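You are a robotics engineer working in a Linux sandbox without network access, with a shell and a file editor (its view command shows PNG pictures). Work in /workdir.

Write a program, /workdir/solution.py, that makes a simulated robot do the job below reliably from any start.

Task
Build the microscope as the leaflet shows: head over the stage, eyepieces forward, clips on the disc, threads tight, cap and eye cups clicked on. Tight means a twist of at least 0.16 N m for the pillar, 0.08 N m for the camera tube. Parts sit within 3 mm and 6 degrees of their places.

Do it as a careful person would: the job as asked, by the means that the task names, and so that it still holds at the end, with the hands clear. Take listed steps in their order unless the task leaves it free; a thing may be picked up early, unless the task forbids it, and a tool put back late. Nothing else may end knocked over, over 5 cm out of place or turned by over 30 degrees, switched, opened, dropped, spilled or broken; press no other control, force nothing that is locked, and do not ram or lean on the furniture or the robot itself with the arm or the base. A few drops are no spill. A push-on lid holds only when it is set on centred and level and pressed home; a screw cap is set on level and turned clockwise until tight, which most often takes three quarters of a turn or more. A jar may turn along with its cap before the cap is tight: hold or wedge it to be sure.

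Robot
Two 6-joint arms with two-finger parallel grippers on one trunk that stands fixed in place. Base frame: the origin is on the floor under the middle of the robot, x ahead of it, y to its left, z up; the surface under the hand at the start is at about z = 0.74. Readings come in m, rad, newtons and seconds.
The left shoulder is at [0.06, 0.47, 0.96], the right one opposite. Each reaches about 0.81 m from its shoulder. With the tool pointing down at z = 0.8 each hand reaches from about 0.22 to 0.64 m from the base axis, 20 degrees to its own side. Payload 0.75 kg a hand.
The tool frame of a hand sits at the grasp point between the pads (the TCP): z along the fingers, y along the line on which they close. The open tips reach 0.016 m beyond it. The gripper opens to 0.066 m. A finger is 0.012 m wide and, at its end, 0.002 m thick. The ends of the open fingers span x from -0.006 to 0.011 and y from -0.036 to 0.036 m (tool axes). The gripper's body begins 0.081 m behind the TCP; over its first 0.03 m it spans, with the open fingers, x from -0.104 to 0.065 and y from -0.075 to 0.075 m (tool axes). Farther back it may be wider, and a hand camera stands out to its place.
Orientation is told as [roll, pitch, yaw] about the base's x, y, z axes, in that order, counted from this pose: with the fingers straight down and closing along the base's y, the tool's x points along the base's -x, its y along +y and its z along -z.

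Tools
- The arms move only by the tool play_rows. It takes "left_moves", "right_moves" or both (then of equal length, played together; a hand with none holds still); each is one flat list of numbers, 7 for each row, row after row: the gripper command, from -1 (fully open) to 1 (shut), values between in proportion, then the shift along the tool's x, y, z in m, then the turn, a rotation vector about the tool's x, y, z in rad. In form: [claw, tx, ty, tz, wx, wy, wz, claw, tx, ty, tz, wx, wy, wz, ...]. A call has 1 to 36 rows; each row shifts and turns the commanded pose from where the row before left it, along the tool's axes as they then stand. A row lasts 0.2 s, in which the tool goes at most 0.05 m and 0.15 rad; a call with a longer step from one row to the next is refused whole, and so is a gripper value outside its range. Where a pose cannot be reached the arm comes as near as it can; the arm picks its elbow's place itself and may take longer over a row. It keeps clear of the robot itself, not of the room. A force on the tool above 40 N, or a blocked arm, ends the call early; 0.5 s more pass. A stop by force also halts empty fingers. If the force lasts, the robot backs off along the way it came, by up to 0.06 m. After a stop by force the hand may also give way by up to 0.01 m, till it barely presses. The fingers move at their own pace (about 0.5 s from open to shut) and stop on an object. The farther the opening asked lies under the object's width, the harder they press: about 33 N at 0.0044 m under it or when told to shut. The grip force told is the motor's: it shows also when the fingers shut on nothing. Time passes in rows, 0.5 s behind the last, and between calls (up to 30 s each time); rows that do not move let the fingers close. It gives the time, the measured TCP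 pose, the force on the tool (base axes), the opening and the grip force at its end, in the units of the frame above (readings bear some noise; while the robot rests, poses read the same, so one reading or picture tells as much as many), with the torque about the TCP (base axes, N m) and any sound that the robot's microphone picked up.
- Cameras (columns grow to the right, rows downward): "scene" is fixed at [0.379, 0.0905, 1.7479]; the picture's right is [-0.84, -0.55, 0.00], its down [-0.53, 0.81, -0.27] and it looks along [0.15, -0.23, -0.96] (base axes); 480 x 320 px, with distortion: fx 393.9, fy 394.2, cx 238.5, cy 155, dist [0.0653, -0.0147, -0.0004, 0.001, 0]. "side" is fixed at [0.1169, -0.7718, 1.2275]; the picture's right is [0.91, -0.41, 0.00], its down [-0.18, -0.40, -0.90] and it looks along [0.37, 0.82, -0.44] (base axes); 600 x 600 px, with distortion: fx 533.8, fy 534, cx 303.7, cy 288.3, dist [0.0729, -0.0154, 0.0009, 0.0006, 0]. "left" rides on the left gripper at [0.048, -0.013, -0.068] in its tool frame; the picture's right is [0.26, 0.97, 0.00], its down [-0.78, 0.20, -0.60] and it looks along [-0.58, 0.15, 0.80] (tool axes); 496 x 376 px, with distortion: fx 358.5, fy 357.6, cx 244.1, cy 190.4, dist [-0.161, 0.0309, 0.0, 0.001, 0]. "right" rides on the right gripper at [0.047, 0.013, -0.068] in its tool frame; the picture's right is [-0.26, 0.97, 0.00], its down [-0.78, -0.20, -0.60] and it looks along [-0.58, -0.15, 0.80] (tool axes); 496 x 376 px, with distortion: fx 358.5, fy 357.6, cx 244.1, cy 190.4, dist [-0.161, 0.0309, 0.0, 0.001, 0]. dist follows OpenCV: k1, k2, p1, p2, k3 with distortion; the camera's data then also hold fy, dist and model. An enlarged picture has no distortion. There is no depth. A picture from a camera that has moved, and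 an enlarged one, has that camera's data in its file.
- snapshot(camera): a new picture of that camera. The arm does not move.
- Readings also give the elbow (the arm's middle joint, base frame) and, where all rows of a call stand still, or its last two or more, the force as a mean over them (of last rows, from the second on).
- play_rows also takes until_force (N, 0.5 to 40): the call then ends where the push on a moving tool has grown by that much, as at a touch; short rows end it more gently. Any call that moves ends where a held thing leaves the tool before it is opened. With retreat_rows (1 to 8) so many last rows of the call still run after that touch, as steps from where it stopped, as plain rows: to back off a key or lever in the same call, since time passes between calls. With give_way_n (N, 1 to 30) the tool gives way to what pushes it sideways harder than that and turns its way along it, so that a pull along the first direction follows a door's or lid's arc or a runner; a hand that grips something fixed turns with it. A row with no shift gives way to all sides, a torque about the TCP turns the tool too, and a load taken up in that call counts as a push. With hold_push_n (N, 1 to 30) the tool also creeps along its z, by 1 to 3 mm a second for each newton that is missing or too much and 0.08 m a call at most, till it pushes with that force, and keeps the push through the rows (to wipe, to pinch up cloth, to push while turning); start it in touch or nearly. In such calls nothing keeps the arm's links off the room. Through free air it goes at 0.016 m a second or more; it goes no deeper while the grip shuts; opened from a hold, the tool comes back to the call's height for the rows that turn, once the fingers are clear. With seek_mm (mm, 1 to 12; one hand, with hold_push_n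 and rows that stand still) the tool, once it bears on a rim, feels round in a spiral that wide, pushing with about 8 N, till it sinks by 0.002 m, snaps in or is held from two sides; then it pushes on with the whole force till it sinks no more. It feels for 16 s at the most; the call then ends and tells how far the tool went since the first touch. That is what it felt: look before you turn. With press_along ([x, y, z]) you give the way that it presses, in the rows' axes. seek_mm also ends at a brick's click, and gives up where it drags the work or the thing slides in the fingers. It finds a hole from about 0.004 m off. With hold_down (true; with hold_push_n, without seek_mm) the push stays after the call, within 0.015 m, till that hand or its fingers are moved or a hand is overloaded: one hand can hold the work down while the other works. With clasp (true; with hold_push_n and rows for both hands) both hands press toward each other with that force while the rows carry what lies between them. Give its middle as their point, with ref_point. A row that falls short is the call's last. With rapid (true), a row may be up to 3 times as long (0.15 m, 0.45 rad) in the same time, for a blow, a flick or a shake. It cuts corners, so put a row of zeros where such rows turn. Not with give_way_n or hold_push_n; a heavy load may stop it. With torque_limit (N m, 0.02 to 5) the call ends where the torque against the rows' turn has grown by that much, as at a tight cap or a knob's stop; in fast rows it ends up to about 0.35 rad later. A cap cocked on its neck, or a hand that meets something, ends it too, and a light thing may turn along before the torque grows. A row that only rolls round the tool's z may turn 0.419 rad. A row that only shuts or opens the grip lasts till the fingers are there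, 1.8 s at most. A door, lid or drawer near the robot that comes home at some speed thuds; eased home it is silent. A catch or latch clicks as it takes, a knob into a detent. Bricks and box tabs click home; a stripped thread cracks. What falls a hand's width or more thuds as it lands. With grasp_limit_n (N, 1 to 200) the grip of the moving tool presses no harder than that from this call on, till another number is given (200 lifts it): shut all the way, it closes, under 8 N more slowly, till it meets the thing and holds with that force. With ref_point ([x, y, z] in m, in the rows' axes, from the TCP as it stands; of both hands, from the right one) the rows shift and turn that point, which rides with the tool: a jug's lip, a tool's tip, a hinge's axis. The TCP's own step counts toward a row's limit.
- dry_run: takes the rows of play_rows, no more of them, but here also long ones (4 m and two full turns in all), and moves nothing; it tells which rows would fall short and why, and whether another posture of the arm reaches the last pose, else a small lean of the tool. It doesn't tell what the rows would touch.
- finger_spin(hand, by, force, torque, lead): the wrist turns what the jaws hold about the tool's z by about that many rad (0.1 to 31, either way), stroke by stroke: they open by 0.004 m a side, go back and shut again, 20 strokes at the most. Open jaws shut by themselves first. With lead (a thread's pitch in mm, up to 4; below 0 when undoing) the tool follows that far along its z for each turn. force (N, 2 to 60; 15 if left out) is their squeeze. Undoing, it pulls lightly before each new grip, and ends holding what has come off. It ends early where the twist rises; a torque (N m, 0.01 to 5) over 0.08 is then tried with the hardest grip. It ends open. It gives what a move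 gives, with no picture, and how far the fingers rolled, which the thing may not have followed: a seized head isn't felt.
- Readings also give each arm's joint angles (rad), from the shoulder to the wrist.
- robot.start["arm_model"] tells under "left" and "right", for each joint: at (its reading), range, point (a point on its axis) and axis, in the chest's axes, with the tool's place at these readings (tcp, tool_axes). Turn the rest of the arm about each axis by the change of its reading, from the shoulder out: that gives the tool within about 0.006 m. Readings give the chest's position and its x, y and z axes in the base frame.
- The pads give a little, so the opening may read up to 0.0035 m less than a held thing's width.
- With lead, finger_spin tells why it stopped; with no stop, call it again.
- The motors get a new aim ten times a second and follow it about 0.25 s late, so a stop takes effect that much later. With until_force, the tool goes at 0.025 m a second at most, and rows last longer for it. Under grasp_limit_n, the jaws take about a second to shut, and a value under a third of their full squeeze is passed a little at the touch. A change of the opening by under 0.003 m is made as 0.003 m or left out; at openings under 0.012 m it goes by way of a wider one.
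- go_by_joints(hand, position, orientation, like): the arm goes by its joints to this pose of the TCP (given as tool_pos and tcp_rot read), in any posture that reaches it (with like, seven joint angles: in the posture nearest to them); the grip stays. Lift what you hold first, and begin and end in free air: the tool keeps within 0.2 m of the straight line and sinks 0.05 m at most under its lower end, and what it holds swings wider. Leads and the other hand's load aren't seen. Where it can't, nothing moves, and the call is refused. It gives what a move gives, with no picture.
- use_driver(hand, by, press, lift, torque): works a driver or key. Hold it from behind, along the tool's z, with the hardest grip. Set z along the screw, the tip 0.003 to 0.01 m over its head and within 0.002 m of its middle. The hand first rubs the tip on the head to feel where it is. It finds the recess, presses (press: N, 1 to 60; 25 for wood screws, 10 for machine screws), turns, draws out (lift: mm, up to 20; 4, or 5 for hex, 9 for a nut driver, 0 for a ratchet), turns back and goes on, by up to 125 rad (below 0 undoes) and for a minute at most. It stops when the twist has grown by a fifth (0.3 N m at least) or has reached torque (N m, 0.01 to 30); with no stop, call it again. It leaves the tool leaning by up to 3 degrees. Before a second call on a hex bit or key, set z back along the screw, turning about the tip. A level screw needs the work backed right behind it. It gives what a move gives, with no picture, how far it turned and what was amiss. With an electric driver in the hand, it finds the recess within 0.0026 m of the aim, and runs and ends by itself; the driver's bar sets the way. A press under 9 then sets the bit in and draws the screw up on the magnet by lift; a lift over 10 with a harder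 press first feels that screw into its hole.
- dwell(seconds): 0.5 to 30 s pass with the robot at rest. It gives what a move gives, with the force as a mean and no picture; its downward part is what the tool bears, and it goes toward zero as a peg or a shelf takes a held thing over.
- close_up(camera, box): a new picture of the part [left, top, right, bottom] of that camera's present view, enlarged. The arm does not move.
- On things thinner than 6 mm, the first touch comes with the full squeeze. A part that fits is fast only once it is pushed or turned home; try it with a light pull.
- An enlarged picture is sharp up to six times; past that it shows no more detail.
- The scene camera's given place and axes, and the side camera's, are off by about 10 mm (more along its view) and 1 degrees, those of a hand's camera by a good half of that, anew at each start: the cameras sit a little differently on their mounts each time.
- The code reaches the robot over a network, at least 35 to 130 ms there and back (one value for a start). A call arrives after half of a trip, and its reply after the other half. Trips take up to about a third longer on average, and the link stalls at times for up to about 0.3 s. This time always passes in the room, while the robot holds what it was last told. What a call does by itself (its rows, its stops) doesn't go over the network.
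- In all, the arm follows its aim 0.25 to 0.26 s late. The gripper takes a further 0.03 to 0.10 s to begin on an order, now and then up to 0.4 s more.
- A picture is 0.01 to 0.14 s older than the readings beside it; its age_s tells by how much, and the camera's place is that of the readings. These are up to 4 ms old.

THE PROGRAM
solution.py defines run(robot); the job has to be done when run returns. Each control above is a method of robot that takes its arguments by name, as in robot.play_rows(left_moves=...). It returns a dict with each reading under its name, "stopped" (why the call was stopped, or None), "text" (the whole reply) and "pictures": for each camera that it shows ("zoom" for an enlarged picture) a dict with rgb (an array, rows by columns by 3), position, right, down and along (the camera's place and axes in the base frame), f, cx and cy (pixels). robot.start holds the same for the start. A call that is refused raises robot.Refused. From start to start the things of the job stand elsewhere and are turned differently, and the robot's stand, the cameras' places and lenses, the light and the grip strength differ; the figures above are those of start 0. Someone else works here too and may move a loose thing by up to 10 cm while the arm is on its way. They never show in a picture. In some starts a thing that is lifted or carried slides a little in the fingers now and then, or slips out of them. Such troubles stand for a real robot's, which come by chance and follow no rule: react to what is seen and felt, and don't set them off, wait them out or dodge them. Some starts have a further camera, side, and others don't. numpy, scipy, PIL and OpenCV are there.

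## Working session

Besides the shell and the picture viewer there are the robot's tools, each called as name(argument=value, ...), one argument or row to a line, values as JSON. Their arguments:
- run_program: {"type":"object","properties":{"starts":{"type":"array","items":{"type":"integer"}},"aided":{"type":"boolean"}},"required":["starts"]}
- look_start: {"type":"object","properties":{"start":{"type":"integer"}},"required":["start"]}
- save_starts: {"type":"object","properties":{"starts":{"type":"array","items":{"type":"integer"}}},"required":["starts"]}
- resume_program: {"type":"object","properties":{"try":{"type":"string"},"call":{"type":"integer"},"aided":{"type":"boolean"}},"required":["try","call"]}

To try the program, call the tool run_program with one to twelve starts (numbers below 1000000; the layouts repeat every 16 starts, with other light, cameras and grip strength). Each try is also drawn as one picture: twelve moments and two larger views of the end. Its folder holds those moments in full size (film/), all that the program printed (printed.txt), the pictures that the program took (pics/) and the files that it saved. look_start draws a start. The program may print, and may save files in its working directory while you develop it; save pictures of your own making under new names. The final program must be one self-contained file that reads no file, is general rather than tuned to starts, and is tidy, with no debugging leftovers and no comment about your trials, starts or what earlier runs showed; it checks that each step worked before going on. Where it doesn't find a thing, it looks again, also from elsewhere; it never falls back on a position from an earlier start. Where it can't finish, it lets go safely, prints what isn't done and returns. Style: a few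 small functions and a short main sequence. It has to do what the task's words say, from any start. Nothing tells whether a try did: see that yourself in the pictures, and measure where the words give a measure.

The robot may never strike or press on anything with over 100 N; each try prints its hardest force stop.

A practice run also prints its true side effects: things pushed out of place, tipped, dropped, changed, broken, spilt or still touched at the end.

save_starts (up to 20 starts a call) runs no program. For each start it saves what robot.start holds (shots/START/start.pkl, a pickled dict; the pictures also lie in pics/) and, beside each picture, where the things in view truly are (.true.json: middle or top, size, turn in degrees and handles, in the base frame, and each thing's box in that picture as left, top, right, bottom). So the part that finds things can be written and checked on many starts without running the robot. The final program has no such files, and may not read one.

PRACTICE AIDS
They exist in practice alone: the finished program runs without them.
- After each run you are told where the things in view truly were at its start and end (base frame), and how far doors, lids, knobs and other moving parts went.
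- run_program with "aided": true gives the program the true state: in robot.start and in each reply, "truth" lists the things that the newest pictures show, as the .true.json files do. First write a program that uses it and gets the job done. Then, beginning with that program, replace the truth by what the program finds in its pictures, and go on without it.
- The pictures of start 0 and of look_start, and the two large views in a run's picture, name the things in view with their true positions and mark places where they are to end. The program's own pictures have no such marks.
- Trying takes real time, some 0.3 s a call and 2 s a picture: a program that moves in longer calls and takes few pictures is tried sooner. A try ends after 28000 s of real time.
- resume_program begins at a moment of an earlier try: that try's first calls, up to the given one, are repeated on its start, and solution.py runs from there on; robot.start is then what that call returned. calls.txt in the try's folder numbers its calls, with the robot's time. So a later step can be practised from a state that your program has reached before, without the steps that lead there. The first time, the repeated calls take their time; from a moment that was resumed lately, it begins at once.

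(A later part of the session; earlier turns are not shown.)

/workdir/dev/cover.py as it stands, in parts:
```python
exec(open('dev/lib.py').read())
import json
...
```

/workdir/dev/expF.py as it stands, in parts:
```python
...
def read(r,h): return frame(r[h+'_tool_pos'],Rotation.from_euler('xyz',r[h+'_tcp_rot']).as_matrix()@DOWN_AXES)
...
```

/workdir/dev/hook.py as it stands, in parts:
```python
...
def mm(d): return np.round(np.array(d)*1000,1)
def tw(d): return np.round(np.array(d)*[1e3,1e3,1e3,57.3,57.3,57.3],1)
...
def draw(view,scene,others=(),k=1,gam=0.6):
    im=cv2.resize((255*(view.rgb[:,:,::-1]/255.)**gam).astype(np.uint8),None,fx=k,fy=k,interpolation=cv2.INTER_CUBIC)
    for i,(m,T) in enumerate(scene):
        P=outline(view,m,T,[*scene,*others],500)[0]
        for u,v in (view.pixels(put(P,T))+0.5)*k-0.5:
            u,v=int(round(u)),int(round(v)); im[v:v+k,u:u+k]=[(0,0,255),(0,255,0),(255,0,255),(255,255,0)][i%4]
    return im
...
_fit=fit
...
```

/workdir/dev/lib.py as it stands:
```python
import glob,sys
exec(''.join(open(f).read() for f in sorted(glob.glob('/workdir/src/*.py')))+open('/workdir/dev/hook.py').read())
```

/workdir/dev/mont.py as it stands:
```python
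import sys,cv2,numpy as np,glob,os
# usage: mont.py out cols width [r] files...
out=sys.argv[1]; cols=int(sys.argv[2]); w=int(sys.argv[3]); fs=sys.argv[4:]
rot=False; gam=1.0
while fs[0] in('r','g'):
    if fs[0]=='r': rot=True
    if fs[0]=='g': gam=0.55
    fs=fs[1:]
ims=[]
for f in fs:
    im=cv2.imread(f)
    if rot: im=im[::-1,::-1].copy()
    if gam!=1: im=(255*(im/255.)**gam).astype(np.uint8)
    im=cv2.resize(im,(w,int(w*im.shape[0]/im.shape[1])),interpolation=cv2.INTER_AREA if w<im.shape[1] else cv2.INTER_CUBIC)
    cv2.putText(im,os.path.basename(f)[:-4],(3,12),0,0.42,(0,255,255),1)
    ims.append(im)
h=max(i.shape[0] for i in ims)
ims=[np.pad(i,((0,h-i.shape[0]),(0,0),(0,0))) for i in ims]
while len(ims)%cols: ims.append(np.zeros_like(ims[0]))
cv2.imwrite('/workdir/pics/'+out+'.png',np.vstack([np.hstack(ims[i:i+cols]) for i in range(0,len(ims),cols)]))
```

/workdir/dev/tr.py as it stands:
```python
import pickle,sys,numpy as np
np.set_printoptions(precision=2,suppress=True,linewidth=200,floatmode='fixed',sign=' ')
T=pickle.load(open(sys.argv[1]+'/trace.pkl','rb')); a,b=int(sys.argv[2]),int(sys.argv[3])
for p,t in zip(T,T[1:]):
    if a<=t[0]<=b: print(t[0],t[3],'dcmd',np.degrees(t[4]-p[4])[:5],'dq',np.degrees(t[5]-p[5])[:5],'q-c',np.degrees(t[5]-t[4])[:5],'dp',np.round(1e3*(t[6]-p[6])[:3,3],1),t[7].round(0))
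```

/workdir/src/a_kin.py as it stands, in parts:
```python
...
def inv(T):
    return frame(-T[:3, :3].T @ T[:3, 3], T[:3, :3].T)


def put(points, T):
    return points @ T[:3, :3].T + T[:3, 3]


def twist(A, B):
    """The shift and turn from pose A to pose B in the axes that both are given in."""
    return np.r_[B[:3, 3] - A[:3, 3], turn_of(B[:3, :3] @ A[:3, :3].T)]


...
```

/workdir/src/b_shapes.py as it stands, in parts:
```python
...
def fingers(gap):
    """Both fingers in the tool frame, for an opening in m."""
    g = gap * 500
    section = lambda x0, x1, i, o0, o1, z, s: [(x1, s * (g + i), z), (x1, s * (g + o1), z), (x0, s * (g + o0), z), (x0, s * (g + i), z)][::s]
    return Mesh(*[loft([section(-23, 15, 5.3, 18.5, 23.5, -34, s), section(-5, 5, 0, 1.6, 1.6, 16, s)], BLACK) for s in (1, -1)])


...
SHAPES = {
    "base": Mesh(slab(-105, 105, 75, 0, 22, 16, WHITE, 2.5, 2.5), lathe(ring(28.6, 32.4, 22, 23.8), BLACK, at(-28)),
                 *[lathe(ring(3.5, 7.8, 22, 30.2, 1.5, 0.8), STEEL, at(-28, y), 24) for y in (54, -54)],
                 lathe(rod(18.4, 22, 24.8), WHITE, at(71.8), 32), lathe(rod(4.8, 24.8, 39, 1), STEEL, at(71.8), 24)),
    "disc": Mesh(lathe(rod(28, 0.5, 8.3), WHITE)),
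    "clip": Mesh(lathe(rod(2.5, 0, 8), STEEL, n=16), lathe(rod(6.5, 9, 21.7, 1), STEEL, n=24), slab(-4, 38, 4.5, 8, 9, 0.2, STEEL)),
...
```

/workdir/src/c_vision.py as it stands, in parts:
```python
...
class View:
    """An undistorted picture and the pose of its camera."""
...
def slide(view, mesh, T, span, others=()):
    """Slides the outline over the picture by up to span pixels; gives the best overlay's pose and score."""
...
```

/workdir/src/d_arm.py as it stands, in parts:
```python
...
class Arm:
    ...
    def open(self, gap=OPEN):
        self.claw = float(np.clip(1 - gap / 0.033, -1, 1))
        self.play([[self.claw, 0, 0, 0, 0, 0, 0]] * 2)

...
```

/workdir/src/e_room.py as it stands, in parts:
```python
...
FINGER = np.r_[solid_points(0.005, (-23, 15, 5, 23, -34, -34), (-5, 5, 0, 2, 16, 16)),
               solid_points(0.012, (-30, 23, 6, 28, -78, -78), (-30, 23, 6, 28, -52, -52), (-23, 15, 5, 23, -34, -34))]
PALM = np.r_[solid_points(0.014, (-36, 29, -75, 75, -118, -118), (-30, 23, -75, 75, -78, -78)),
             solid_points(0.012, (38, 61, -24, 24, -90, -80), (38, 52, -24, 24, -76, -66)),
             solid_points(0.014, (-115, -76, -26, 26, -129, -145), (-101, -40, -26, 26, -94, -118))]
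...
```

```bash
cd /workdir; sed -n 1,22p runs/034_start0/log.txt | cut -c1-200; python dev/tr.py runs/034_start0 47 61;  tail -22 runs/034_start5/log.txt| cut -c1-200; sed -n '/right stage/,$p' runs/034_start13/log.txt | cut -c1-200; python dev/mont.py a 3 500 $(ls runs/034_start0/v*.jpg | tail -2) $(ls runs/034_start5/v*.jpg | tail -2) $(ls runs/034_start13/v*.jpg | tail -2)
```

```text
[4 6s] ['base', 'disc', 'clip', 'clip', 'collar', 'arm', 'head', 'eyepiece', 'eyepiece', 'camera', 'pillar', 'cap', 'cup', 'cup', 'tube', 'cradle', 'foot']
[23 59s] errors [ 0.19  0.26 -0.26 -0.01  2.05  4.04 -0.01 -0.04 -0.07] [ 2.8 -0.6 -0.4] [ 3.8  0.3  0.4 -0.2 -0.   0.5]
[43 115s] errors [-0.48  0.03 -0.05  3.3   1.42 -1.28 -0.01 -0.05  0.01] [ 6.  -6.  -0.5] [ 4.4  3.7 -6.8 -0.   0.1  0.4]
[43 115s] CHECKPOINT cal call 43
[43 115s] ==== STEP stage disc
[43 115s] plan disc direct R30^ h0 [ 64  73  42  29  52 106] [ 37  64  56  28  41 115] cost 1.1 cpu 1.5
[46 121s]  locate disc v20 q0.95 [-1.3 -1.2 -1.5 -0.  -0.  -0. ] at [265.7 119.8 738.5]
[47 123s]  run_up off [-0.7 -2.2 -3.9] F [-2.1 -4.5  1.7]
[48 123s]  locate disc v21 q0.93 [ 0.1 -0.2 -0.3 -0.   0.  -0. ] at [265.9 119.6 738.2]
[60 133s]  feed 11 miss [-3.  -2.1 -5.5] [-0.4  0.1  0.1] F [ 2.1 -6.  12.7]
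[60 133s] TROUBLE the fingers did not get round the disc
[64 142s] plan disc direct R30^ h0 [ 64  71  46  28  45 113] [ 37  64  56  28  41 115] cost 1.1 cpu 1.4
[67 152s]  locate disc v22 q0.95 [-1.4 -1.7 -1.2 -0.   0.  -0. ] at [271.6 120.3 738.8]
[68 154s]  run_up off [-0.6 -0.4 -1.4] F [-2.1 -4.8  0.4]
[69 154s]  locate disc v23 q0.93 [-0.3  0.  -0.2  0.   0.  -0. ] at [271.3 120.3 738.6]
[82 165s]  feed 12 miss [-2.6 -3.  -5.6] [-0.8  0.1  0.1] F [ 0.  -9.  14.2]
[82 165s] TROUBLE the fingers did not get round the disc
[86 174s] plan disc direct R30^ h0 [ 65  69  51  25  39 124] [ 37  64  56  28  41 115] cost 1.1 cpu 1.5
[89 184s]  locate disc v24 q0.94 [-1.5 -1.7 -1.4 -0.  -0.   0. ] at [275.5 121.3 738.6]
[90 186s]  run_up off [ 0.4 -0.4 -0.1] F [-2.  -5.4  0.7]
[91 186s]  locate disc v25 q0.93 [-0.1  0.1  0.3 -0.   0.  -0. ] at [275.4 121.4 738.8]
[102 195s]  feed 10 miss [-1.1 -0.9 -4.9] [-0.6  0.2 -0. ] F [-1.8 -9.8 10.1]
47 6 dcmd [ 1.49  4.56 -3.69  0.44 -2.05] dq [ 1.44  5.11 -3.71 -0.10 -1.40] q-c [-0.15  0.34  0.87 -0.48  0.55] dp [ -8.80  11.90 -32.50] [-2.00 -4.00  2.00]
49 2 dcmd [ 0.00  0.00  0.00  0.00  0.00] dq [ 0.01 -0.00 -0.04  0.02 -0.14] q-c [-0.14  0.34  0.83 -0.46  0.41] dp [ 0.30  0.60  0.30] [-1.00 -5.00  2.00]
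50 1 dcmd [ 0.36  1.27 -1.61 -0.20  0.14] dq [ 0.28  1.14 -1.28  0.01 -0.03] q-c [-0.22  0.21  1.15 -0.25  0.25] dp [-1.40  3.70 -4.90] [-3.00 -6.00  1.00]
51 1 dcmd [ 0.27  0.91 -1.09 -0.13  0.04] dq [ 0.28  0.84 -1.24  0.03  0.05] q-c [-0.21  0.15  1.00 -0.10  0.26] dp [-1.30  4.10 -1.90] [-3.00 -7.00  2.00]
52 1 dcmd [ 0.13  0.51 -0.25  0.07 -0.28] dq [ 0.14  0.59 -0.28 -0.06  0.01] q-c [-0.20  0.23  0.97 -0.22  0.55] dp [-1.60 -0.10 -4.80] [-3.00 -4.00  1.00]
53 1 dcmd [ 0.12  0.61 -0.80 -0.10  0.11] dq [ 0.15  0.56 -0.66  0.04 -0.07] q-c [-0.17  0.18  1.11 -0.08  0.37] dp [-0.80  2.10 -2.20] [-2.00 -6.00  2.00]
54 1 dcmd [ 0.06  0.40 -0.44 -0.03  0.01] dq [ 0.03  0.81 -1.24 -0.03  0.09] q-c [-0.21  0.59  0.32 -0.09  0.45] dp [ 1.20  3.00 -1.70] [-3.00 -7.00  3.00]
55 1 dcmd [ 0.12  0.17  0.02  0.05 -0.22] dq [ 0.01  0.03 -0.13 -0.01  0.03] q-c [-0.32  0.45  0.17 -0.15  0.70] dp [ 0.10  0.40  0.30] [-2.00 -5.00  5.00]
56 1 dcmd [ 0.11  0.18  0.02  0.05 -0.22] dq [ 0.00 -0.00  0.00 -0.06 -0.02] q-c [-0.42  0.28  0.15 -0.26  0.89] dp [ 0.10 -0.00 -0.10] [-2.00 -9.00  6.00]
57 1 dcmd [ 0.12  0.17  0.01  0.04 -0.21] dq [-0.00  0.06 -0.01  0.06 -0.05] q-c [-0.54  0.17  0.13 -0.25  1.06] dp [-0.00  0.00 -0.50] [-2.00 -9.00  8.00]
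58 1 dcmd [ 0.13  0.17  0.01  0.04 -0.21] dq [ 0.07  0.05 -0.10  0.04 -0.11] q-c [-0.60  0.04  0.02 -0.24  1.16] dp [-0.30  0.90  0.10] [-1.00 -8.00 10.00]
59 1 dcmd [ 0.09  0.19  0.01  0.06 -0.21] dq [ 0.03 -0.01  0.00  0.11 -0.18] q-c [-0.67 -0.15  0.02 -0.19  1.19] dp [-0.00  0.70  0.30] [ 0.00 -7.00 11.00]
60 1 dcmd [ 0.08  0.20  0.00  0.06 -0.21] dq [ 0.01 -0.02  0.10  0.15 -0.37] q-c [-0.74 -0.37  0.12 -0.10  1.03] dp [ 0.30  0.70 -0.00] [ 2.00 -6.00 13.00]
[206 308s]   TRUE clip [ 526.  -134.5  763. ] yaw 180.0 tilt 0 z [0.763, 0.785]
[206 308s]   TRUE arm [ 617.1 -232.7  740. ] yaw -10.0 tilt 0 z [0.74, 0.792]
[207 308s] CHECKPOINT right_stage_clip call 207
[207 308s] ==== STEP pillar
[207 308s] plan pillar SPOT L60^ h0 [ -28   67   44  -63   28 -100] [-58  49  83 -93  32 -60] cost 1.0 cpu 27.2
[212 352s]  locate pillar v39 q0.61 [ 1.1 -1.2  0.2 -0.  -0.   0. ] at [660.1  51.8 748.2]
[213 354s]  run_up off [ 0.3  1.4 -2.9] F [-4.2  2.3  0.3]
[214 354s]  locate pillar v40 q0.64 [-0.1  1.  -0.  -0.  -0.  -0. ] at [660.   52.8 748.2]
[223 361s]  feed 8 miss [ 0.  -0.9  0.7] [-0.6 -0.  -0.1] F [-5.1  2.9  1.8]
[226 365s]  hold pillar v41 q0.59 [-0.7  0.3  0.4 -0.   0.3  0. ] gap 21.1
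[228 371s]  run_up off [-0.3  0.1 -2.1] F [-2.3  2.3 -1.2]
[229 371s]  hold pillar v42 q0.51 [ 0.2  0.4 -0.1  0.2 -0.1  0. ] gap 21.5
[230 373s]  run_up off [ 1.   0.4 -2.6] F [-2.   3.1 -0.9]
[233 375s]  feed 3 miss [-0.5 -0.5 -2.5] [-0.2 -0.   0.2] F [-1.8  4.1  1.1]
[238 379s]  drive 5 of 8.0 2 N got 0.0 [ 1.2 -2.2  0.1 -0.3 -0.2  0.2] F [-1.6  3.5  0.2] 
[240 383s] plan pillar direct R50^ h0 [ 37  33 105  69  53  54] [ 27  59  50  47  37 115] cost 1.0 cpu 2.2
[244 397s]  locate pillar v43 q0.57 [-0.1  0.5 -0.3  0.  -0.  -0. ] at [290.2 -96.3 739.7]
[245 398s]  run_up off [ 1.9  1.7 -0.3] F [-2.6 -1.7  1.3]
[246 398s]  locate pillar v44 q0.56 [0.  0.4 0.4 0.  0.  0. ] at [290.2 -95.9 740. ]
[255 406s]  feed 8 miss [0.7 1.6 0. ] [-0.2  0.6 -0. ] F [-1.4 -2.   1.9]
[258 410s]  hold pillar v45 q0.17 [0. 0. 0. 0. 0. 0.] gap 21.1
[258 410s] TROUBLE the pillar is not in the hand
[153 237s] ==== STEP right stage clip
[153 237s] plan clip direct R10 h-90 [ 59  63  51   7  54 -28] [42 57 61 -6 53 48] cost 0.8 cpu 2.4
[156 244s]  locate clip v33 q0.76 [ 0.  -0.3 -0.5 -0.  -0.   0.7] at [344.4  35.3 747.5]
[157 246s]  run_up off [-1.1  0.6  3.2] F [-1.5 -2.7  0.9]
[158 246s]  locate clip v34 q0.75 [-0.4 -0.1 -0.3 -0.  -0.  -0.2] at [344.   35.2 747.2]
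[168 254s]  feed 9 miss [-0.5 -0.9 -1. ] [-0.2  0.1 -0.4] F [-1.8 -3.1  1.4]
[171 259s]  hold clip v35 q0.69 [-0.1 -0.7 -0.3 -0.2  0.1 -0.3] gap 11.5
[173 263s]  hold clip v36 q0.81 [-0.1  0.   0.   0.1  0.1 -0.1] gap 11.5
[173 263s]  locate base v36 q0.60 [ 0.9  1.5  0.7  0.1 -0.   0.2] at [514.  -57.9 740.6]
[175 265s]  run_up off [-0.6  0.9  1. ] F [2.  1.8 1.2]
[178 268s]  feed 3 miss [ 1.3 -1.8 -5.9] [-0.1 -0.2  0. ] F [1.5 0.5 1.6]
[179 268s]  hold clip v37 q0.79 [-0.1  0.   0.   0.   0.1 -0. ] gap 11.5
[179 268s]  locate base v37 q0.51 [-0.2 -0.  -0.8  0.  -0.  -0. ] at [513.8 -58.  739.8]
[185 273s]  feed 6 miss [-0.5 -0.3  0.4] [-0.2 -0.4  0. ] F [1.  0.7 1. ]
[204 289s]  drive 19 of 13.1 5 N got 3.3 [ 1.2  0.8 -3.3  0.2 -0.7  0.3] F [-1.   1.  11.3] 
[206 292s]  run_up off [-0.4  0.1  1.1] F [1.2 1.6 1.2]
[208 294s]  feed 2 miss [ 0.5 -3.1 -8.1] [-0.1 -0.1 -0.1] F [0.6 0.6 0.5]
[209 294s]  hold clip v38 q0.72 [ 0.8 -0.1  0.9  0.1  0.2 -0.4] gap 11.5
[209 294s]  locate base v38 q0.53 [ 0.1 -0.3 -0.1  0.  -0.  -0. ] at [513.9 -58.2 739.7]
[217 300s]  feed 8 miss [0.4 0.4 1.5] [-0.3 -0.2  0.2] F [1.3 1.8 1.7]
[232 313s]  drive 15 of 12.0 5 N got 9.5 [ 1.3 -1.  -9.4 -0.2 -0.5  0.1] F [ 0.5  1.5 12.6] 
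[234 313s]   TRUE base [514. -59. 740.] yaw -1.0 tilt 0 z [0.74, 0.779]
[234 313s]   TRUE clip [487.3  -2.5 763. ] yaw -1.0 tilt 0 z [0.763, 0.785]
[234 313s]   TRUE clip [ 484.5 -114.5  763. ] yaw 178.0 tilt 0 z [0.763, 0.785]
[237 316s]  locate base v39 q0.74 [ 0.1  0.3  0.7  0.1 -0.   0. ] at [514.  -57.9 740.4]
[237 316s]  locate clip v39 q0.67 [ 0.2 -1.  -0.7  0.  -0.  -1.3] at [ 485.3 -112.6  762.5]
[237 316s] OFFSET [-1.  -0.2 -0.7 -0.  -0.  -1.3]
[239 316s]   TRUE base [514. -59. 740.] yaw -1.0 tilt 0 z [0.74, 0.779]
[239 316s]   TRUE clip [487.3  -2.5 763. ] yaw -1.0 tilt 0 z [0.763, 0.785]
[239 316s]   TRUE clip [ 484.5 -114.5  763. ] yaw 178.0 tilt 0 z [0.763, 0.785]
[239 316s]   TRUE arm [ 576.1 -201.5  740. ] yaw 15.0 tilt 0 z [0.74, 0.792]
[240 316s] CHECKPOINT right_stage_clip call 240
[240 316s] ==== STEP pillar
[240 316s] plan pillar direct L70^ h0 [-21  63  53 -81  49 -70] [-37  71  34 -72  38 -89] cost 3.2 cpu 1.8
[244 330s]  locate pillar v40 q0.47 [ 0.9 -0.2 -0.3 -0.   0.   0. ] at [631.9  96.8 747.7]
[245 332s]  run_up off [-0.5  0.3 -3.3] F [-4.8  1.8  1. ]
[246 332s]  locate pillar v41 q0.50 [-0.1 -0.9 -0.2  0.  -0.  -0. ] at [631.8  95.9 747.5]
[255 339s]  feed 8 miss [ 0.2 -0.3 -0.9] [-0.4 -0.5  0.3] F [-4.2  1.1  0.6]
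[258 343s]  hold pillar v42 q0.52 [-0.8  0.7  0.6  0.3  0.3  0. ] gap 21.4
[260 346s]  hold pillar v43 q0.54 [-0.1  0.1  0.4 -0.1  0.   0. ] gap 21.4
[260 346s]  locate base v43 q0.62 [ 1.7 -2.   1.3 -0.   0.  -0.1] at [515.7 -59.9 741.7]
[262 348s]  run_up off [ 0.6  0.5 -3.5] F [ 0.5 -0.6 -0.8]
[263 349s]  feed 1 miss [ 1.3  1.  -8. ] [-0.6 -0.1  0.1] F [ 1.  -0.4 -1.4]
[264 349s]  hold pillar v44 q0.52 [-0.   0.1  0.   0.   0.   0. ] gap 21.4
[264 349s]  locate base v44 q0.49 [-0.3 -0.   0.2 -0.   0.  -0. ] at [515.4 -60.  741.8]
[267 352s]  feed 3 miss [ 1.6 -0.6  0. ] [-0.8 -0.5 -0. ] F [-3.7  2.2 -0.2]
[268 354s]  run_up off [ 1.3  1.6 -2.5] F [ 0.   0.9 -1.3]
[270 356s]  feed 2 miss [ 1.2  1.6 -6.5] [-0.4 -0.1 -0. ] F [-0.9  0.5 -0.5]
[271 356s]  hold pillar v45 q0.52 [-0.  0.  0. -0.  0.  0.] gap 21.4
[271 356s]  locate base v45 q0.51 [ 0.4  0.2 -0.2 -0.   0.  -0. ] at [515.9 -59.7 741.7]
[276 361s]  feed 5 miss [ 0.7 -0.2 -0.4] [-0.4 -0.1 -0. ] F [-1.9  1.5 -2.1]
[284 368s]  drive 8 of 13.0 5 N got 9.7 [ 1.4  1.6 -9.1 -0.8 -0.2  0.3] F [-2.4  2.6  5.4] 
[286 368s]   TRUE base [514. -59. 740.] yaw -1.0 tilt 0 z [0.74, 0.779]
[286 368s]   TRUE pillar [586. -60. 772.] yaw -15.0 tilt 0 z [0.772, 0.95]
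[289 371s]  locate base v46 q0.50 [-1.2 -1.5 -0.4 -0.   0.   0.2] at [514.7 -61.2 741.3]
[289 371s]  locate pillar v46 q0.13 [0. 0. 0. 0. 0. 0.] at [586.4 -62.3 773.3]
```

View /workdir/pics/a.png

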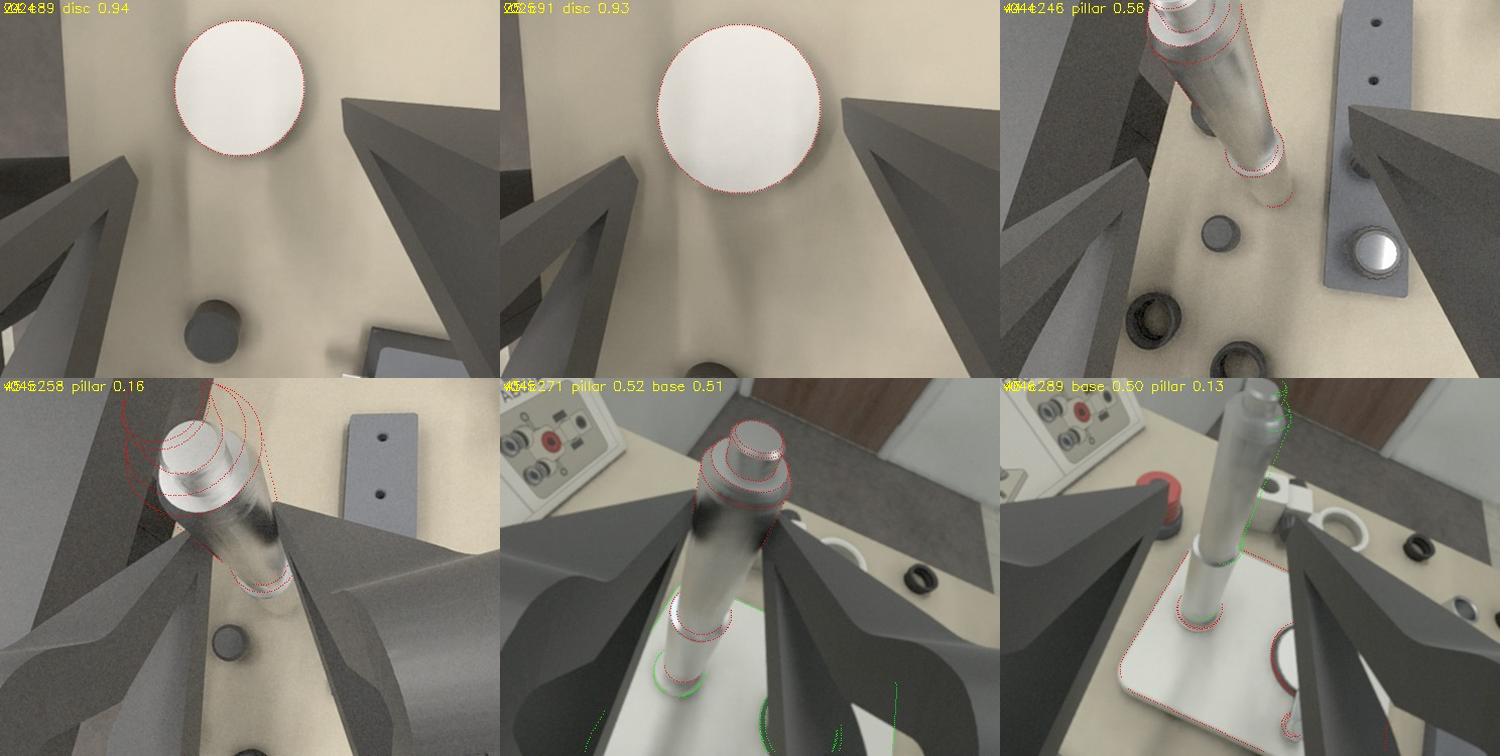

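```bash
cd /workdir; grep -h errors runs/034*/log.txt; python dev/mont.py a 3 600 runs/034_start{0,5,13}/v009.jpg runs/034_start{0,5,13}/v019.jpg; python dev/tr.py runs/034_start5 254 258
```

```text
[23 59s] errors [ 0.19  0.26 -0.26 -0.01  2.05  4.04 -0.01 -0.04 -0.07] [ 2.8 -0.6 -0.4] [ 3.8  0.3  0.4 -0.2 -0.   0.5]
[43 115s] errors [-0.48  0.03 -0.05  3.3   1.42 -1.28 -0.01 -0.05  0.01] [ 6.  -6.  -0.5] [ 4.4  3.7 -6.8 -0.   0.1  0.4]
[23 61s] errors [ 1.41 -0.87  1.42 -3.83  0.84 -2.55  0.05 -0.19  0.13] [4.6 1.2 1.1] [ 4.2 -0.5  0.8 -0.   0.2  0.2]
[43 114s] errors [ 1.15 -0.07 -0.49 -2.27  2.71  1.    0.01  0.03  0.1 ] [10.2 -1.9 -3.1] [ 3.9  1.   0.3 -0.1  0.   0.1]
[23 67s] errors [ 0.63 -0.31 -0.19 -2.24  2.71 -0.1   0.04 -0.05 -0.22] [ 9.3  1.8 -2.2] [ 4.1 -0.4 -2.   0.1  0.2 -0.2]
[43 124s] errors [-0.18 -0.07  0.39 -0.1  -0.71  0.42 -0.01  0.01  0.17] [-1.2  1.3  0.4] [ 3.8 -0.1  1.3 -0.   0.1  0.1]
254 1 dcmd [ 0.24  0.24 -0.09  0.24 -0.20] dq [ 0.20  0.36  0.01  0.36 -0.26] q-c [-0.10  0.37  0.26  0.24  0.03] dp [-0.60  1.10 -2.30] [-2.00 -2.00  1.00]
255 1 dcmd [ 0.30  0.20 -0.18  0.18 -0.20] dq [ 0.41  0.19 -0.02  0.21 -0.31] q-c [ 0.01  0.36  0.43  0.26 -0.08] dp [-1.60  1.90 -1.40] [-1.00 -2.00  2.00]
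256 6 dcmd [ 0.00  0.00  0.00  0.00  0.00] dq [-0.01  0.01  0.02  0.15 -0.00] q-c [ 0.01  0.37  0.44  0.42 -0.08] dp [ 0.10  0.20  0.20] [-1.00 -1.00  4.00]
257 7 dcmd [ 0.05 -6.41 -1.26 -3.00  2.16] dq [ 0.01 -3.98 -0.72 -2.99  1.83] q-c [-0.04  2.80  0.98  0.43 -0.41] dp [-0.50  0.20 28.50] [ 0.00 -0.00 -4.00]
```

View /workdir/pics/a.png

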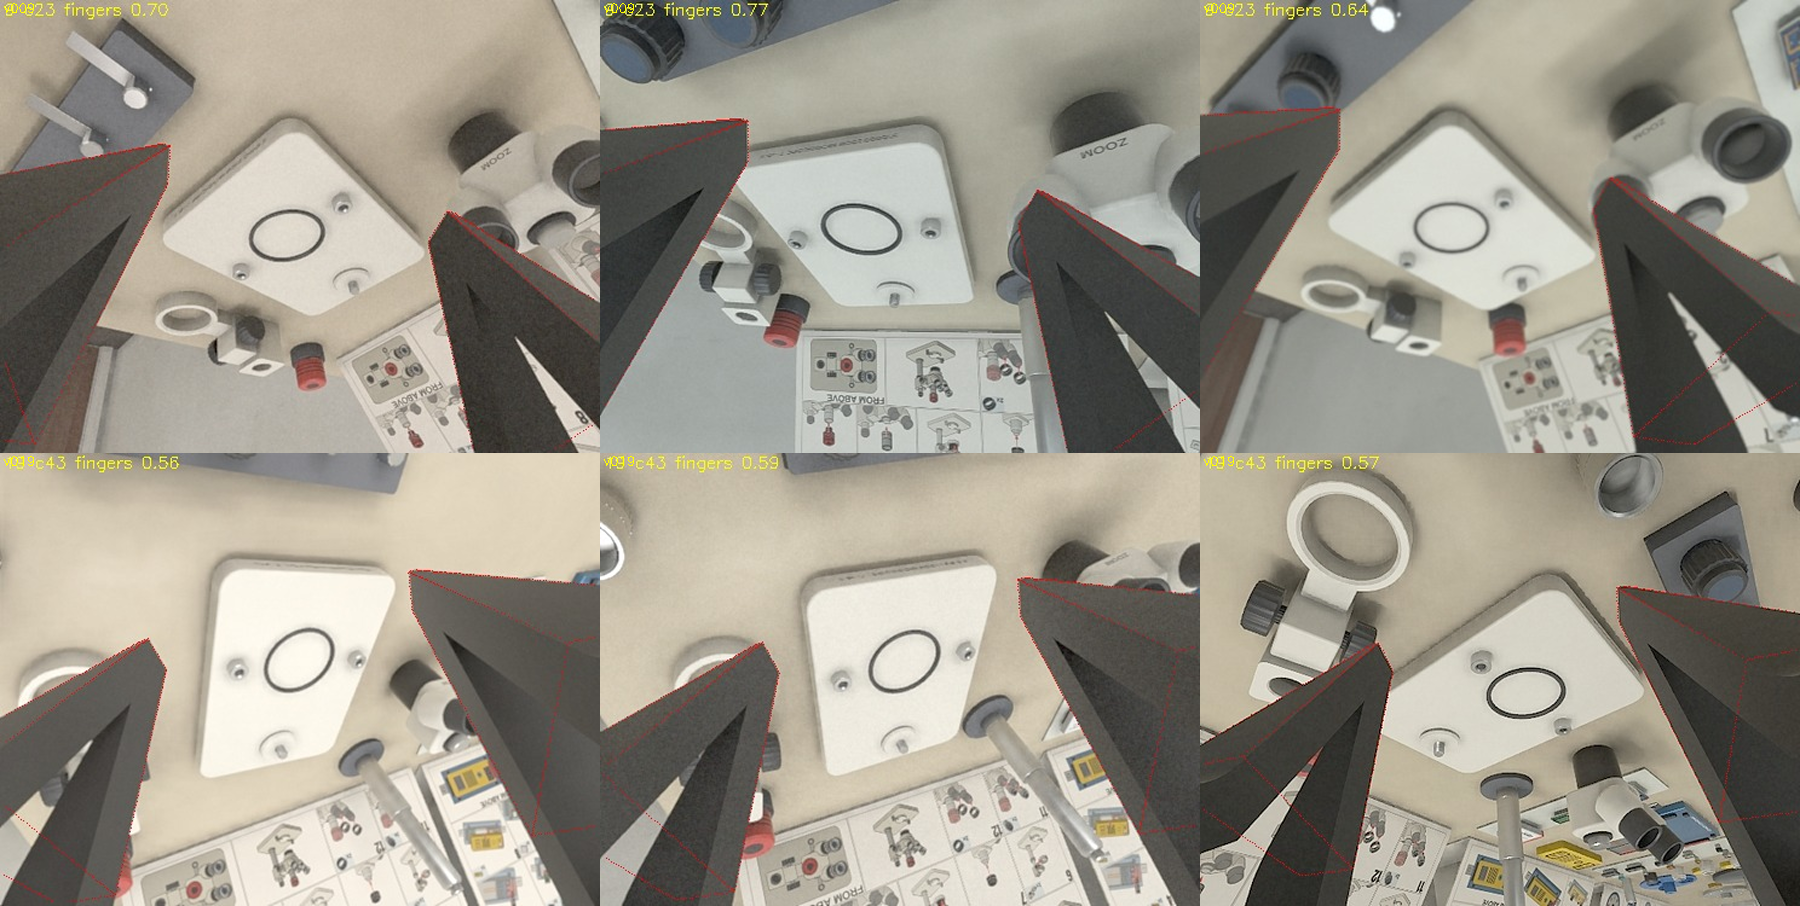

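```bash
cd /workdir; ls runs/034_start0/film; ls runs/034_start0/pics | tail -12; python - <<'E'
exec(open('dev/lib.py').read())
T=pickle.load(open('runs/034_start0/trace.pkl','rb'))
V={v['id']:v for v in pickle.load(open('runs/034_start0/views.pkl','rb'))}
for c,vid in((55,21),(60,21),(82,23),(102,25)):
    t=[t for t in T if t[0]==c][0]; v=V[vid]; D=v['T']@v['fits']['disc'][0]
    print(c,'disc in tool',mm((inv(t[6])@D)[:3,3]),'tool',mm(t[6][:3,3]),t[6][:3,1],t[6][:3,2],'gap',t[9],'lowest',mm(put(FINGER+[0,.033,0],t[6])[:,2].min()),'palm minx',mm(put(PALM,t[6])[put(PALM,t[6])[:,0].argmin()]))
E
python dev/mont.py a 2 800 runs/034_start0/film/0[79]* runs/034_start0/film/10* runs/034_start0/v021.jpg
```

```text
00_0s.png
01_12s.png
02_28s.png
03_54s.png
04_78s.png
05_102s.png
06_118s.png
07_141s.png
08_161s.png
09_184s.png
10_204s.png
11_205s.png
111_zoom.json
111_zoom.png
113_zoom.json
113_zoom.png
129_scene.json
129_scene.png
130_side.json
130_side.png
131_scene.json
131_scene.png
132_side.json
132_side.png
55 disc in tool [-5.5 -2.3 25.2] tool [272.  114.3 762.8] [ 0.85  0.53 -0.  ] [-0.27  0.42 -0.87] gap 0.0659 lowest 747.0 palm minx [218.8  58.4 842.1]
60 disc in tool [-7.2 -3.8 24. ] tool [272.1 116.5 762.6] [0.85 0.53 0.01] [-0.26  0.43 -0.86] gap 0.0659 lowest 747.1 palm minx [218.3  60.2 841.2]
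82 disc in tool [-8.8 -3.7 23.2] tool [276.2 117.8 763.1] [0.92 0.39 0.01] [-0.19  0.47 -0.86] gap 0.0659 lowest 747.7 palm minx [214.4  69.9 841.4]
102 disc in tool [-7.5 -1.4 23.2] tool [277.8 116.4 762.6] [0.97 0.23 0.  ] [-0.11  0.5  -0.86] gap 0.0659 lowest 747.1 palm minx [208.8  80.2 841.1]
```

View /workdir/pics/a.png

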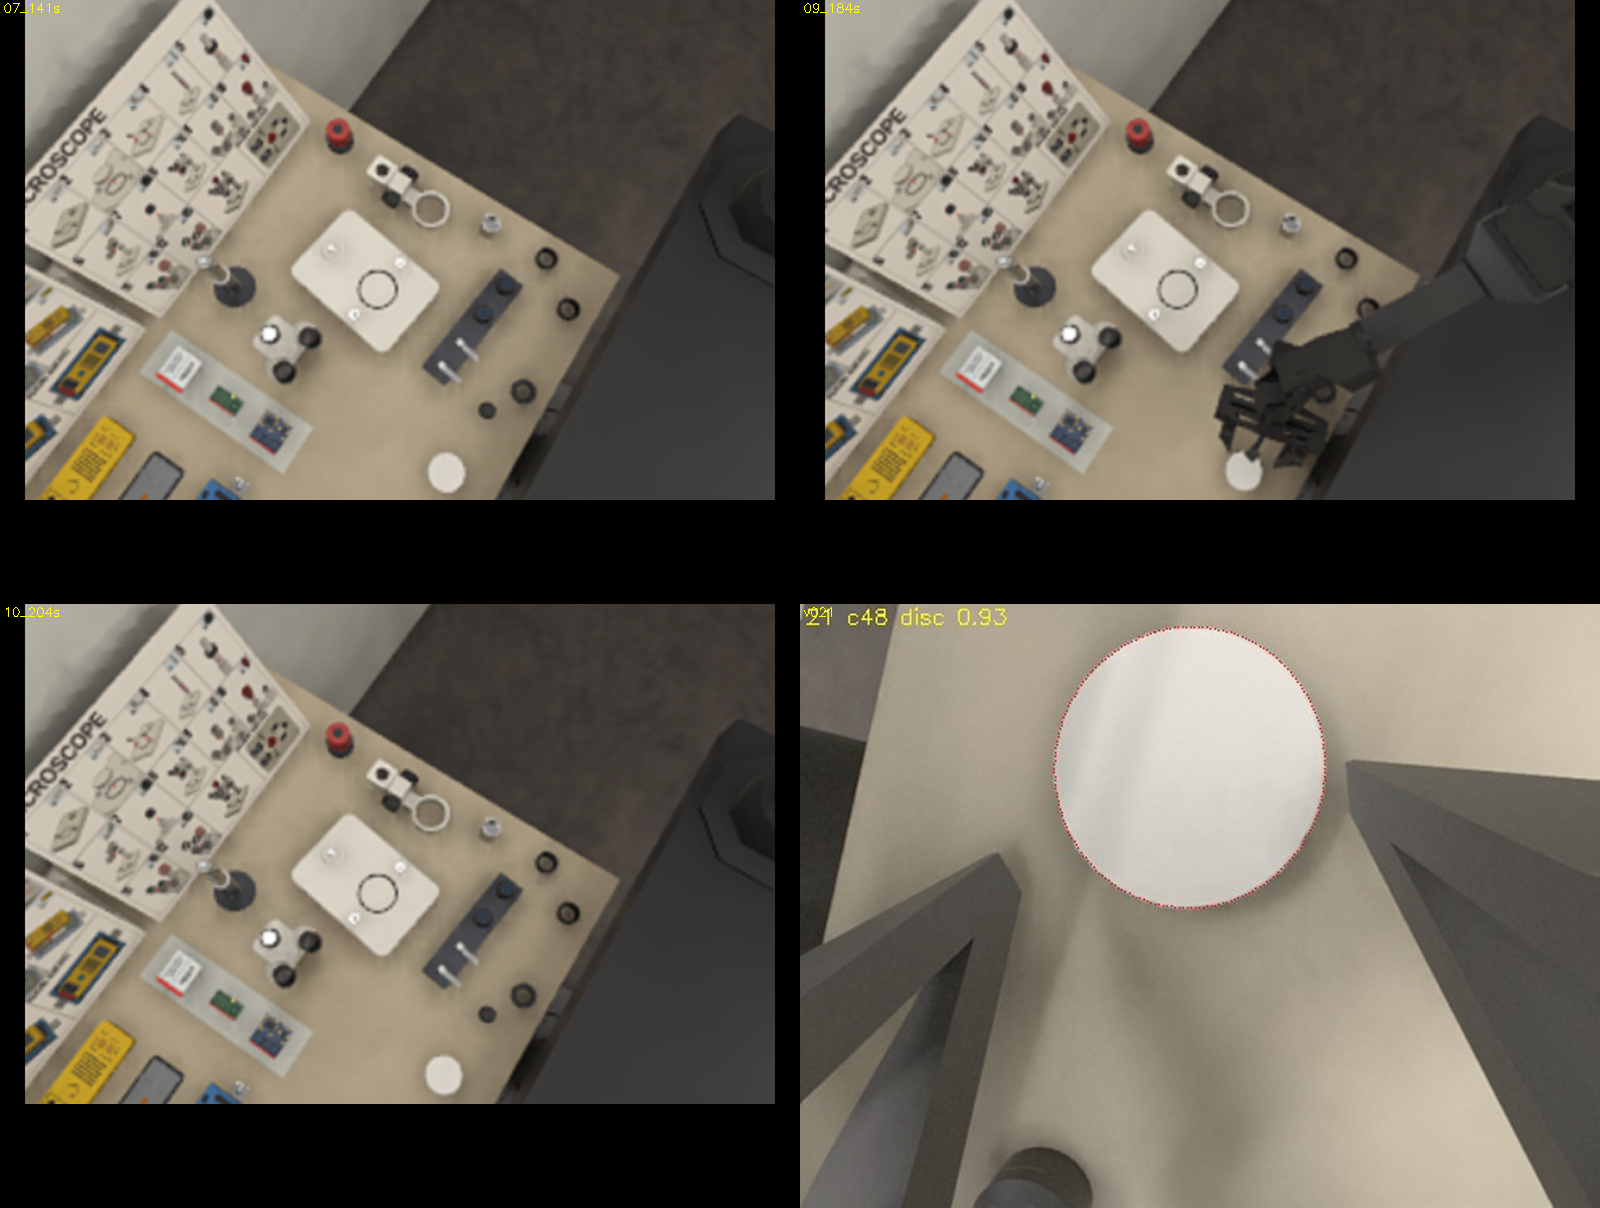

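```bash
cd /workdir; cat > solution.py <<'E'
import cv2,numpy as np
def run(robot):
    cv2.imwrite('h.png',robot.close_up(camera='right',box=[0,0,496,376])['pictures']['zoom']['rgb'][:,:,::-1])
    for c in('side','scene'):
        s=robot.snapshot(camera=c)['pictures'][c]; d=np.array([.27,.12,.77])-s['position']; z=d@s['along']; u=s['cx']+s['f']*(d@s['right'])/z; v=s['cy']+s['f']*(d@s['down'])/z
        h=70 if c=='side' else 40; H,W=s['rgb'].shape[:2]; v=min(v,H-h)
        cv2.imwrite(c+'.png',robot.close_up(camera=c,box=[int(a) for a in(u-h,v-h,u+h,v+h)])['pictures']['zoom']['rgb'][:,:,::-1])
E
```

```text
(no output)
```

resume_program(
  try="034_start0",
  call=57,
)

```text
start 0: the program ran to its end; ended at 131 s after 5 calls; force stops 0; side effects: none; picture: runs/035_start0/film.png
truly, at the start (base frame, m): microscope base middle [0.542, -0.057, 0.759], turned -98.0 degrees; stage disc middle [0.267, 0.121, 0.744], turned -103.0 degrees; stage clip middle [0.347, -0.005, 0.759], turned 173.0 degrees; stage clip middle [0.342, -0.051, 0.759], turned 173.0 degrees; stop collar middle [0.233, -0.045, 0.747], turned -81.0 degrees; focus arm middle [0.561, -0.221, 0.766], turned -92.0 degrees; microscope head middle [0.575, 0.101, 0.8], turned -93.0 degrees; eyepiece middle [0.351, -0.11, 0.765], turned -97.0 degrees; eyepiece middle [0.343, -0.17, 0.765], turned -97.0 degrees; microscope camera middle [0.72, -0.243, 0.767], turned -67.0 degrees; pillar middle [0.717, 0.069, 0.837], turned -96.0 degrees; pillar cap middle [0.266, 0.01, 0.748], turned -94.0 degrees; eye cup middle [0.237, -0.198, 0.748], turned -116.0 degrees; eye cup middle [0.309, -0.253, 0.748], turned -84.0 degrees; camera tube middle [0.416, -0.245, 0.762],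 turned -88.0 degrees; eyepiece rest middle [0.353, -0.091, 0.748], turned -97.0 degrees
truly, at the end (base frame, m): microscope base middle [0.542, -0.057, 0.759], turned -98.0 degrees; stage disc middle [0.267, 0.121, 0.744], turned -103.0 degrees; stage clip middle [0.347, -0.005, 0.759], turned 173.0 degrees; stage clip middle [0.342, -0.051, 0.759], turned 173.0 degrees; stop collar middle [0.233, -0.045, 0.747], turned -81.0 degrees; focus arm middle [0.561, -0.221, 0.766], turned -92.0 degrees; microscope head middle [0.575, 0.101, 0.8], turned -93.0 degrees; eyepiece middle [0.351, -0.11, 0.765], turned -97.0 degrees; eyepiece middle [0.343, -0.17, 0.765], turned -97.0 degrees; microscope camera middle [0.72, -0.243, 0.767], turned -67.0 degrees; pillar middle [0.717, 0.069, 0.837], turned -96.0 degrees; pillar cap middle [0.266, 0.01, 0.748], turned -94.0 degrees; eye cup middle [0.237, -0.198, 0.748], turned -116.0 degrees; eye cup middle [0.309, -0.253, 0.748], turned -84.0 degrees; camera tube middle [0.416, -0.245, 0.762], turned -88.0 degrees; eyepiece rest middle [0.353, -0.091, 0.748], turned -97.0 degrees
```

```bash
cd /workdir; python dev/mont.py a 3 600 runs/035_start0/{h,side,scene}.png
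```

```text
(no output)
```

View /workdir/pics/a.png

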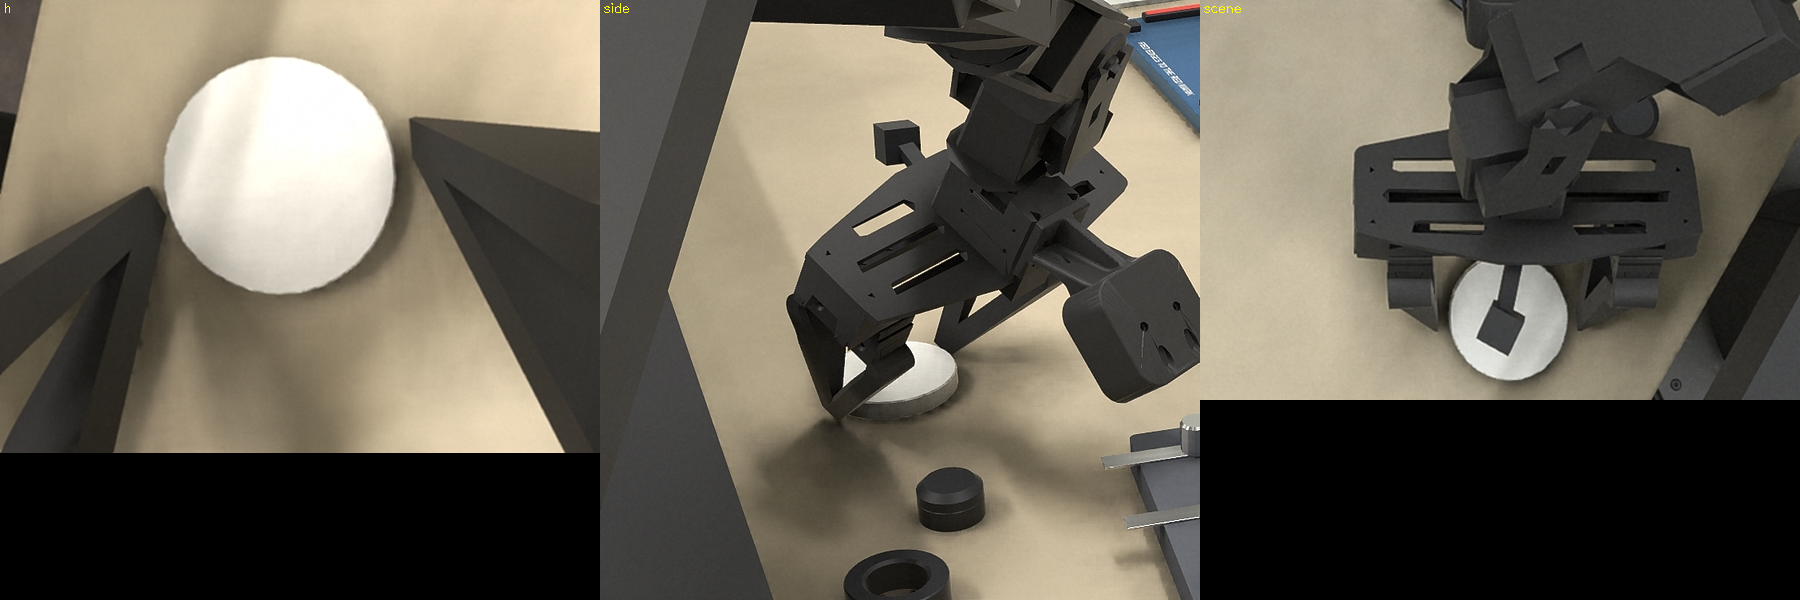

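```bash
cd /workdir; cat runs/035_start0/pics/*zoom.json | head -c 900; echo; python - <<'E'
exec(open('dev/lib.py').read())
import json
V={v['id']:v for v in pickle.load(open('runs/034_start0/views.pkl','rb'))}
cp=pickle.load(open('runs/034_start0/cp_cal.pkl','rb')); A=cp['arms'][0][0]; print(A['name'],tw(twist(A['given_mount'],A['mount'])),mm(A['mount'][:3,3]),mm(A['given_mount'][:3,3]), V[21]['f'],V[21]['c'])
T=pickle.load(open('runs/034_start0/trace.pkl','rb')); t=[t for t in T if t[0]==57][0]
v=V[21]; D=v['T']@v['fits']['disc'][0]
view=View(dict(right=[1,0,0],down=[0,1,0],along=[0,0,1],position=[0,0,0],f=v['f'],cx=v['c'][0],cy=v['c'][1],rgb=cv2.imread('runs/035_start0/h.png')[:,:,::-1].copy()))
cam=t[6]@A['mount']; U0=inv(cam)@D
U,q=_fit(view,SHAPES['disc'],slide(view,SHAPES['disc'],U0,30)[0],U0,[.01]*3+[.004]*3); print(q,mm((cam@U)[:3,3]),mm(D[:3,3]))
print('disc in tool',mm((A['mount']@U)[:3,3]))
cv2.imwrite('pics/a.png',draw(view,[(SHAPES['disc'],U),(fingers(.066),inv(A['mount']))],k=3))
E
```

```text
{"position": [0.27, 0.1314, 0.8323], "right": [0.9395, 0.3323, -0.0837], "down": [0.3419, -0.9252, 0.165], "along": [-0.0227, -0.1837, -0.9827], "f": 310.4, "cx": 244.3, "cy": 190.1, "age_s": 0.054}{"position": [0.1169, -0.7718, 1.2275], "right": [0.9102, -0.4141, 0.0], "down": [-0.1842, -0.4048, -0.8957], "along": [0.3709, 0.8153, -0.4447], "f": 2293.9, "cx": 831.9, "cy": 254.2, "age_s": 0.091}{"position": [0.379, 0.0905, 1.7479], "right": [-0.8369, -0.5474, 0.0], "down": [-0.5271, 0.806, -0.2693], "along": [0.1474, -0.2254, -0.963], "f": 1602.4, "cx": 112.6, "cy": -343.9, "age_s": 0.116}
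right [-6.3  0.   6.9 -0.  -0.5 -0.5] [ 40.6  12.2 -61.4] [ 46.9  12.2 -68.3] 310.4 [244.3 190.1]
0.8828056473534708 [265.4 118.6 738.2] [265.9 119.6 738.2]
disc in tool [-5.7 -3.4 24.4]
```

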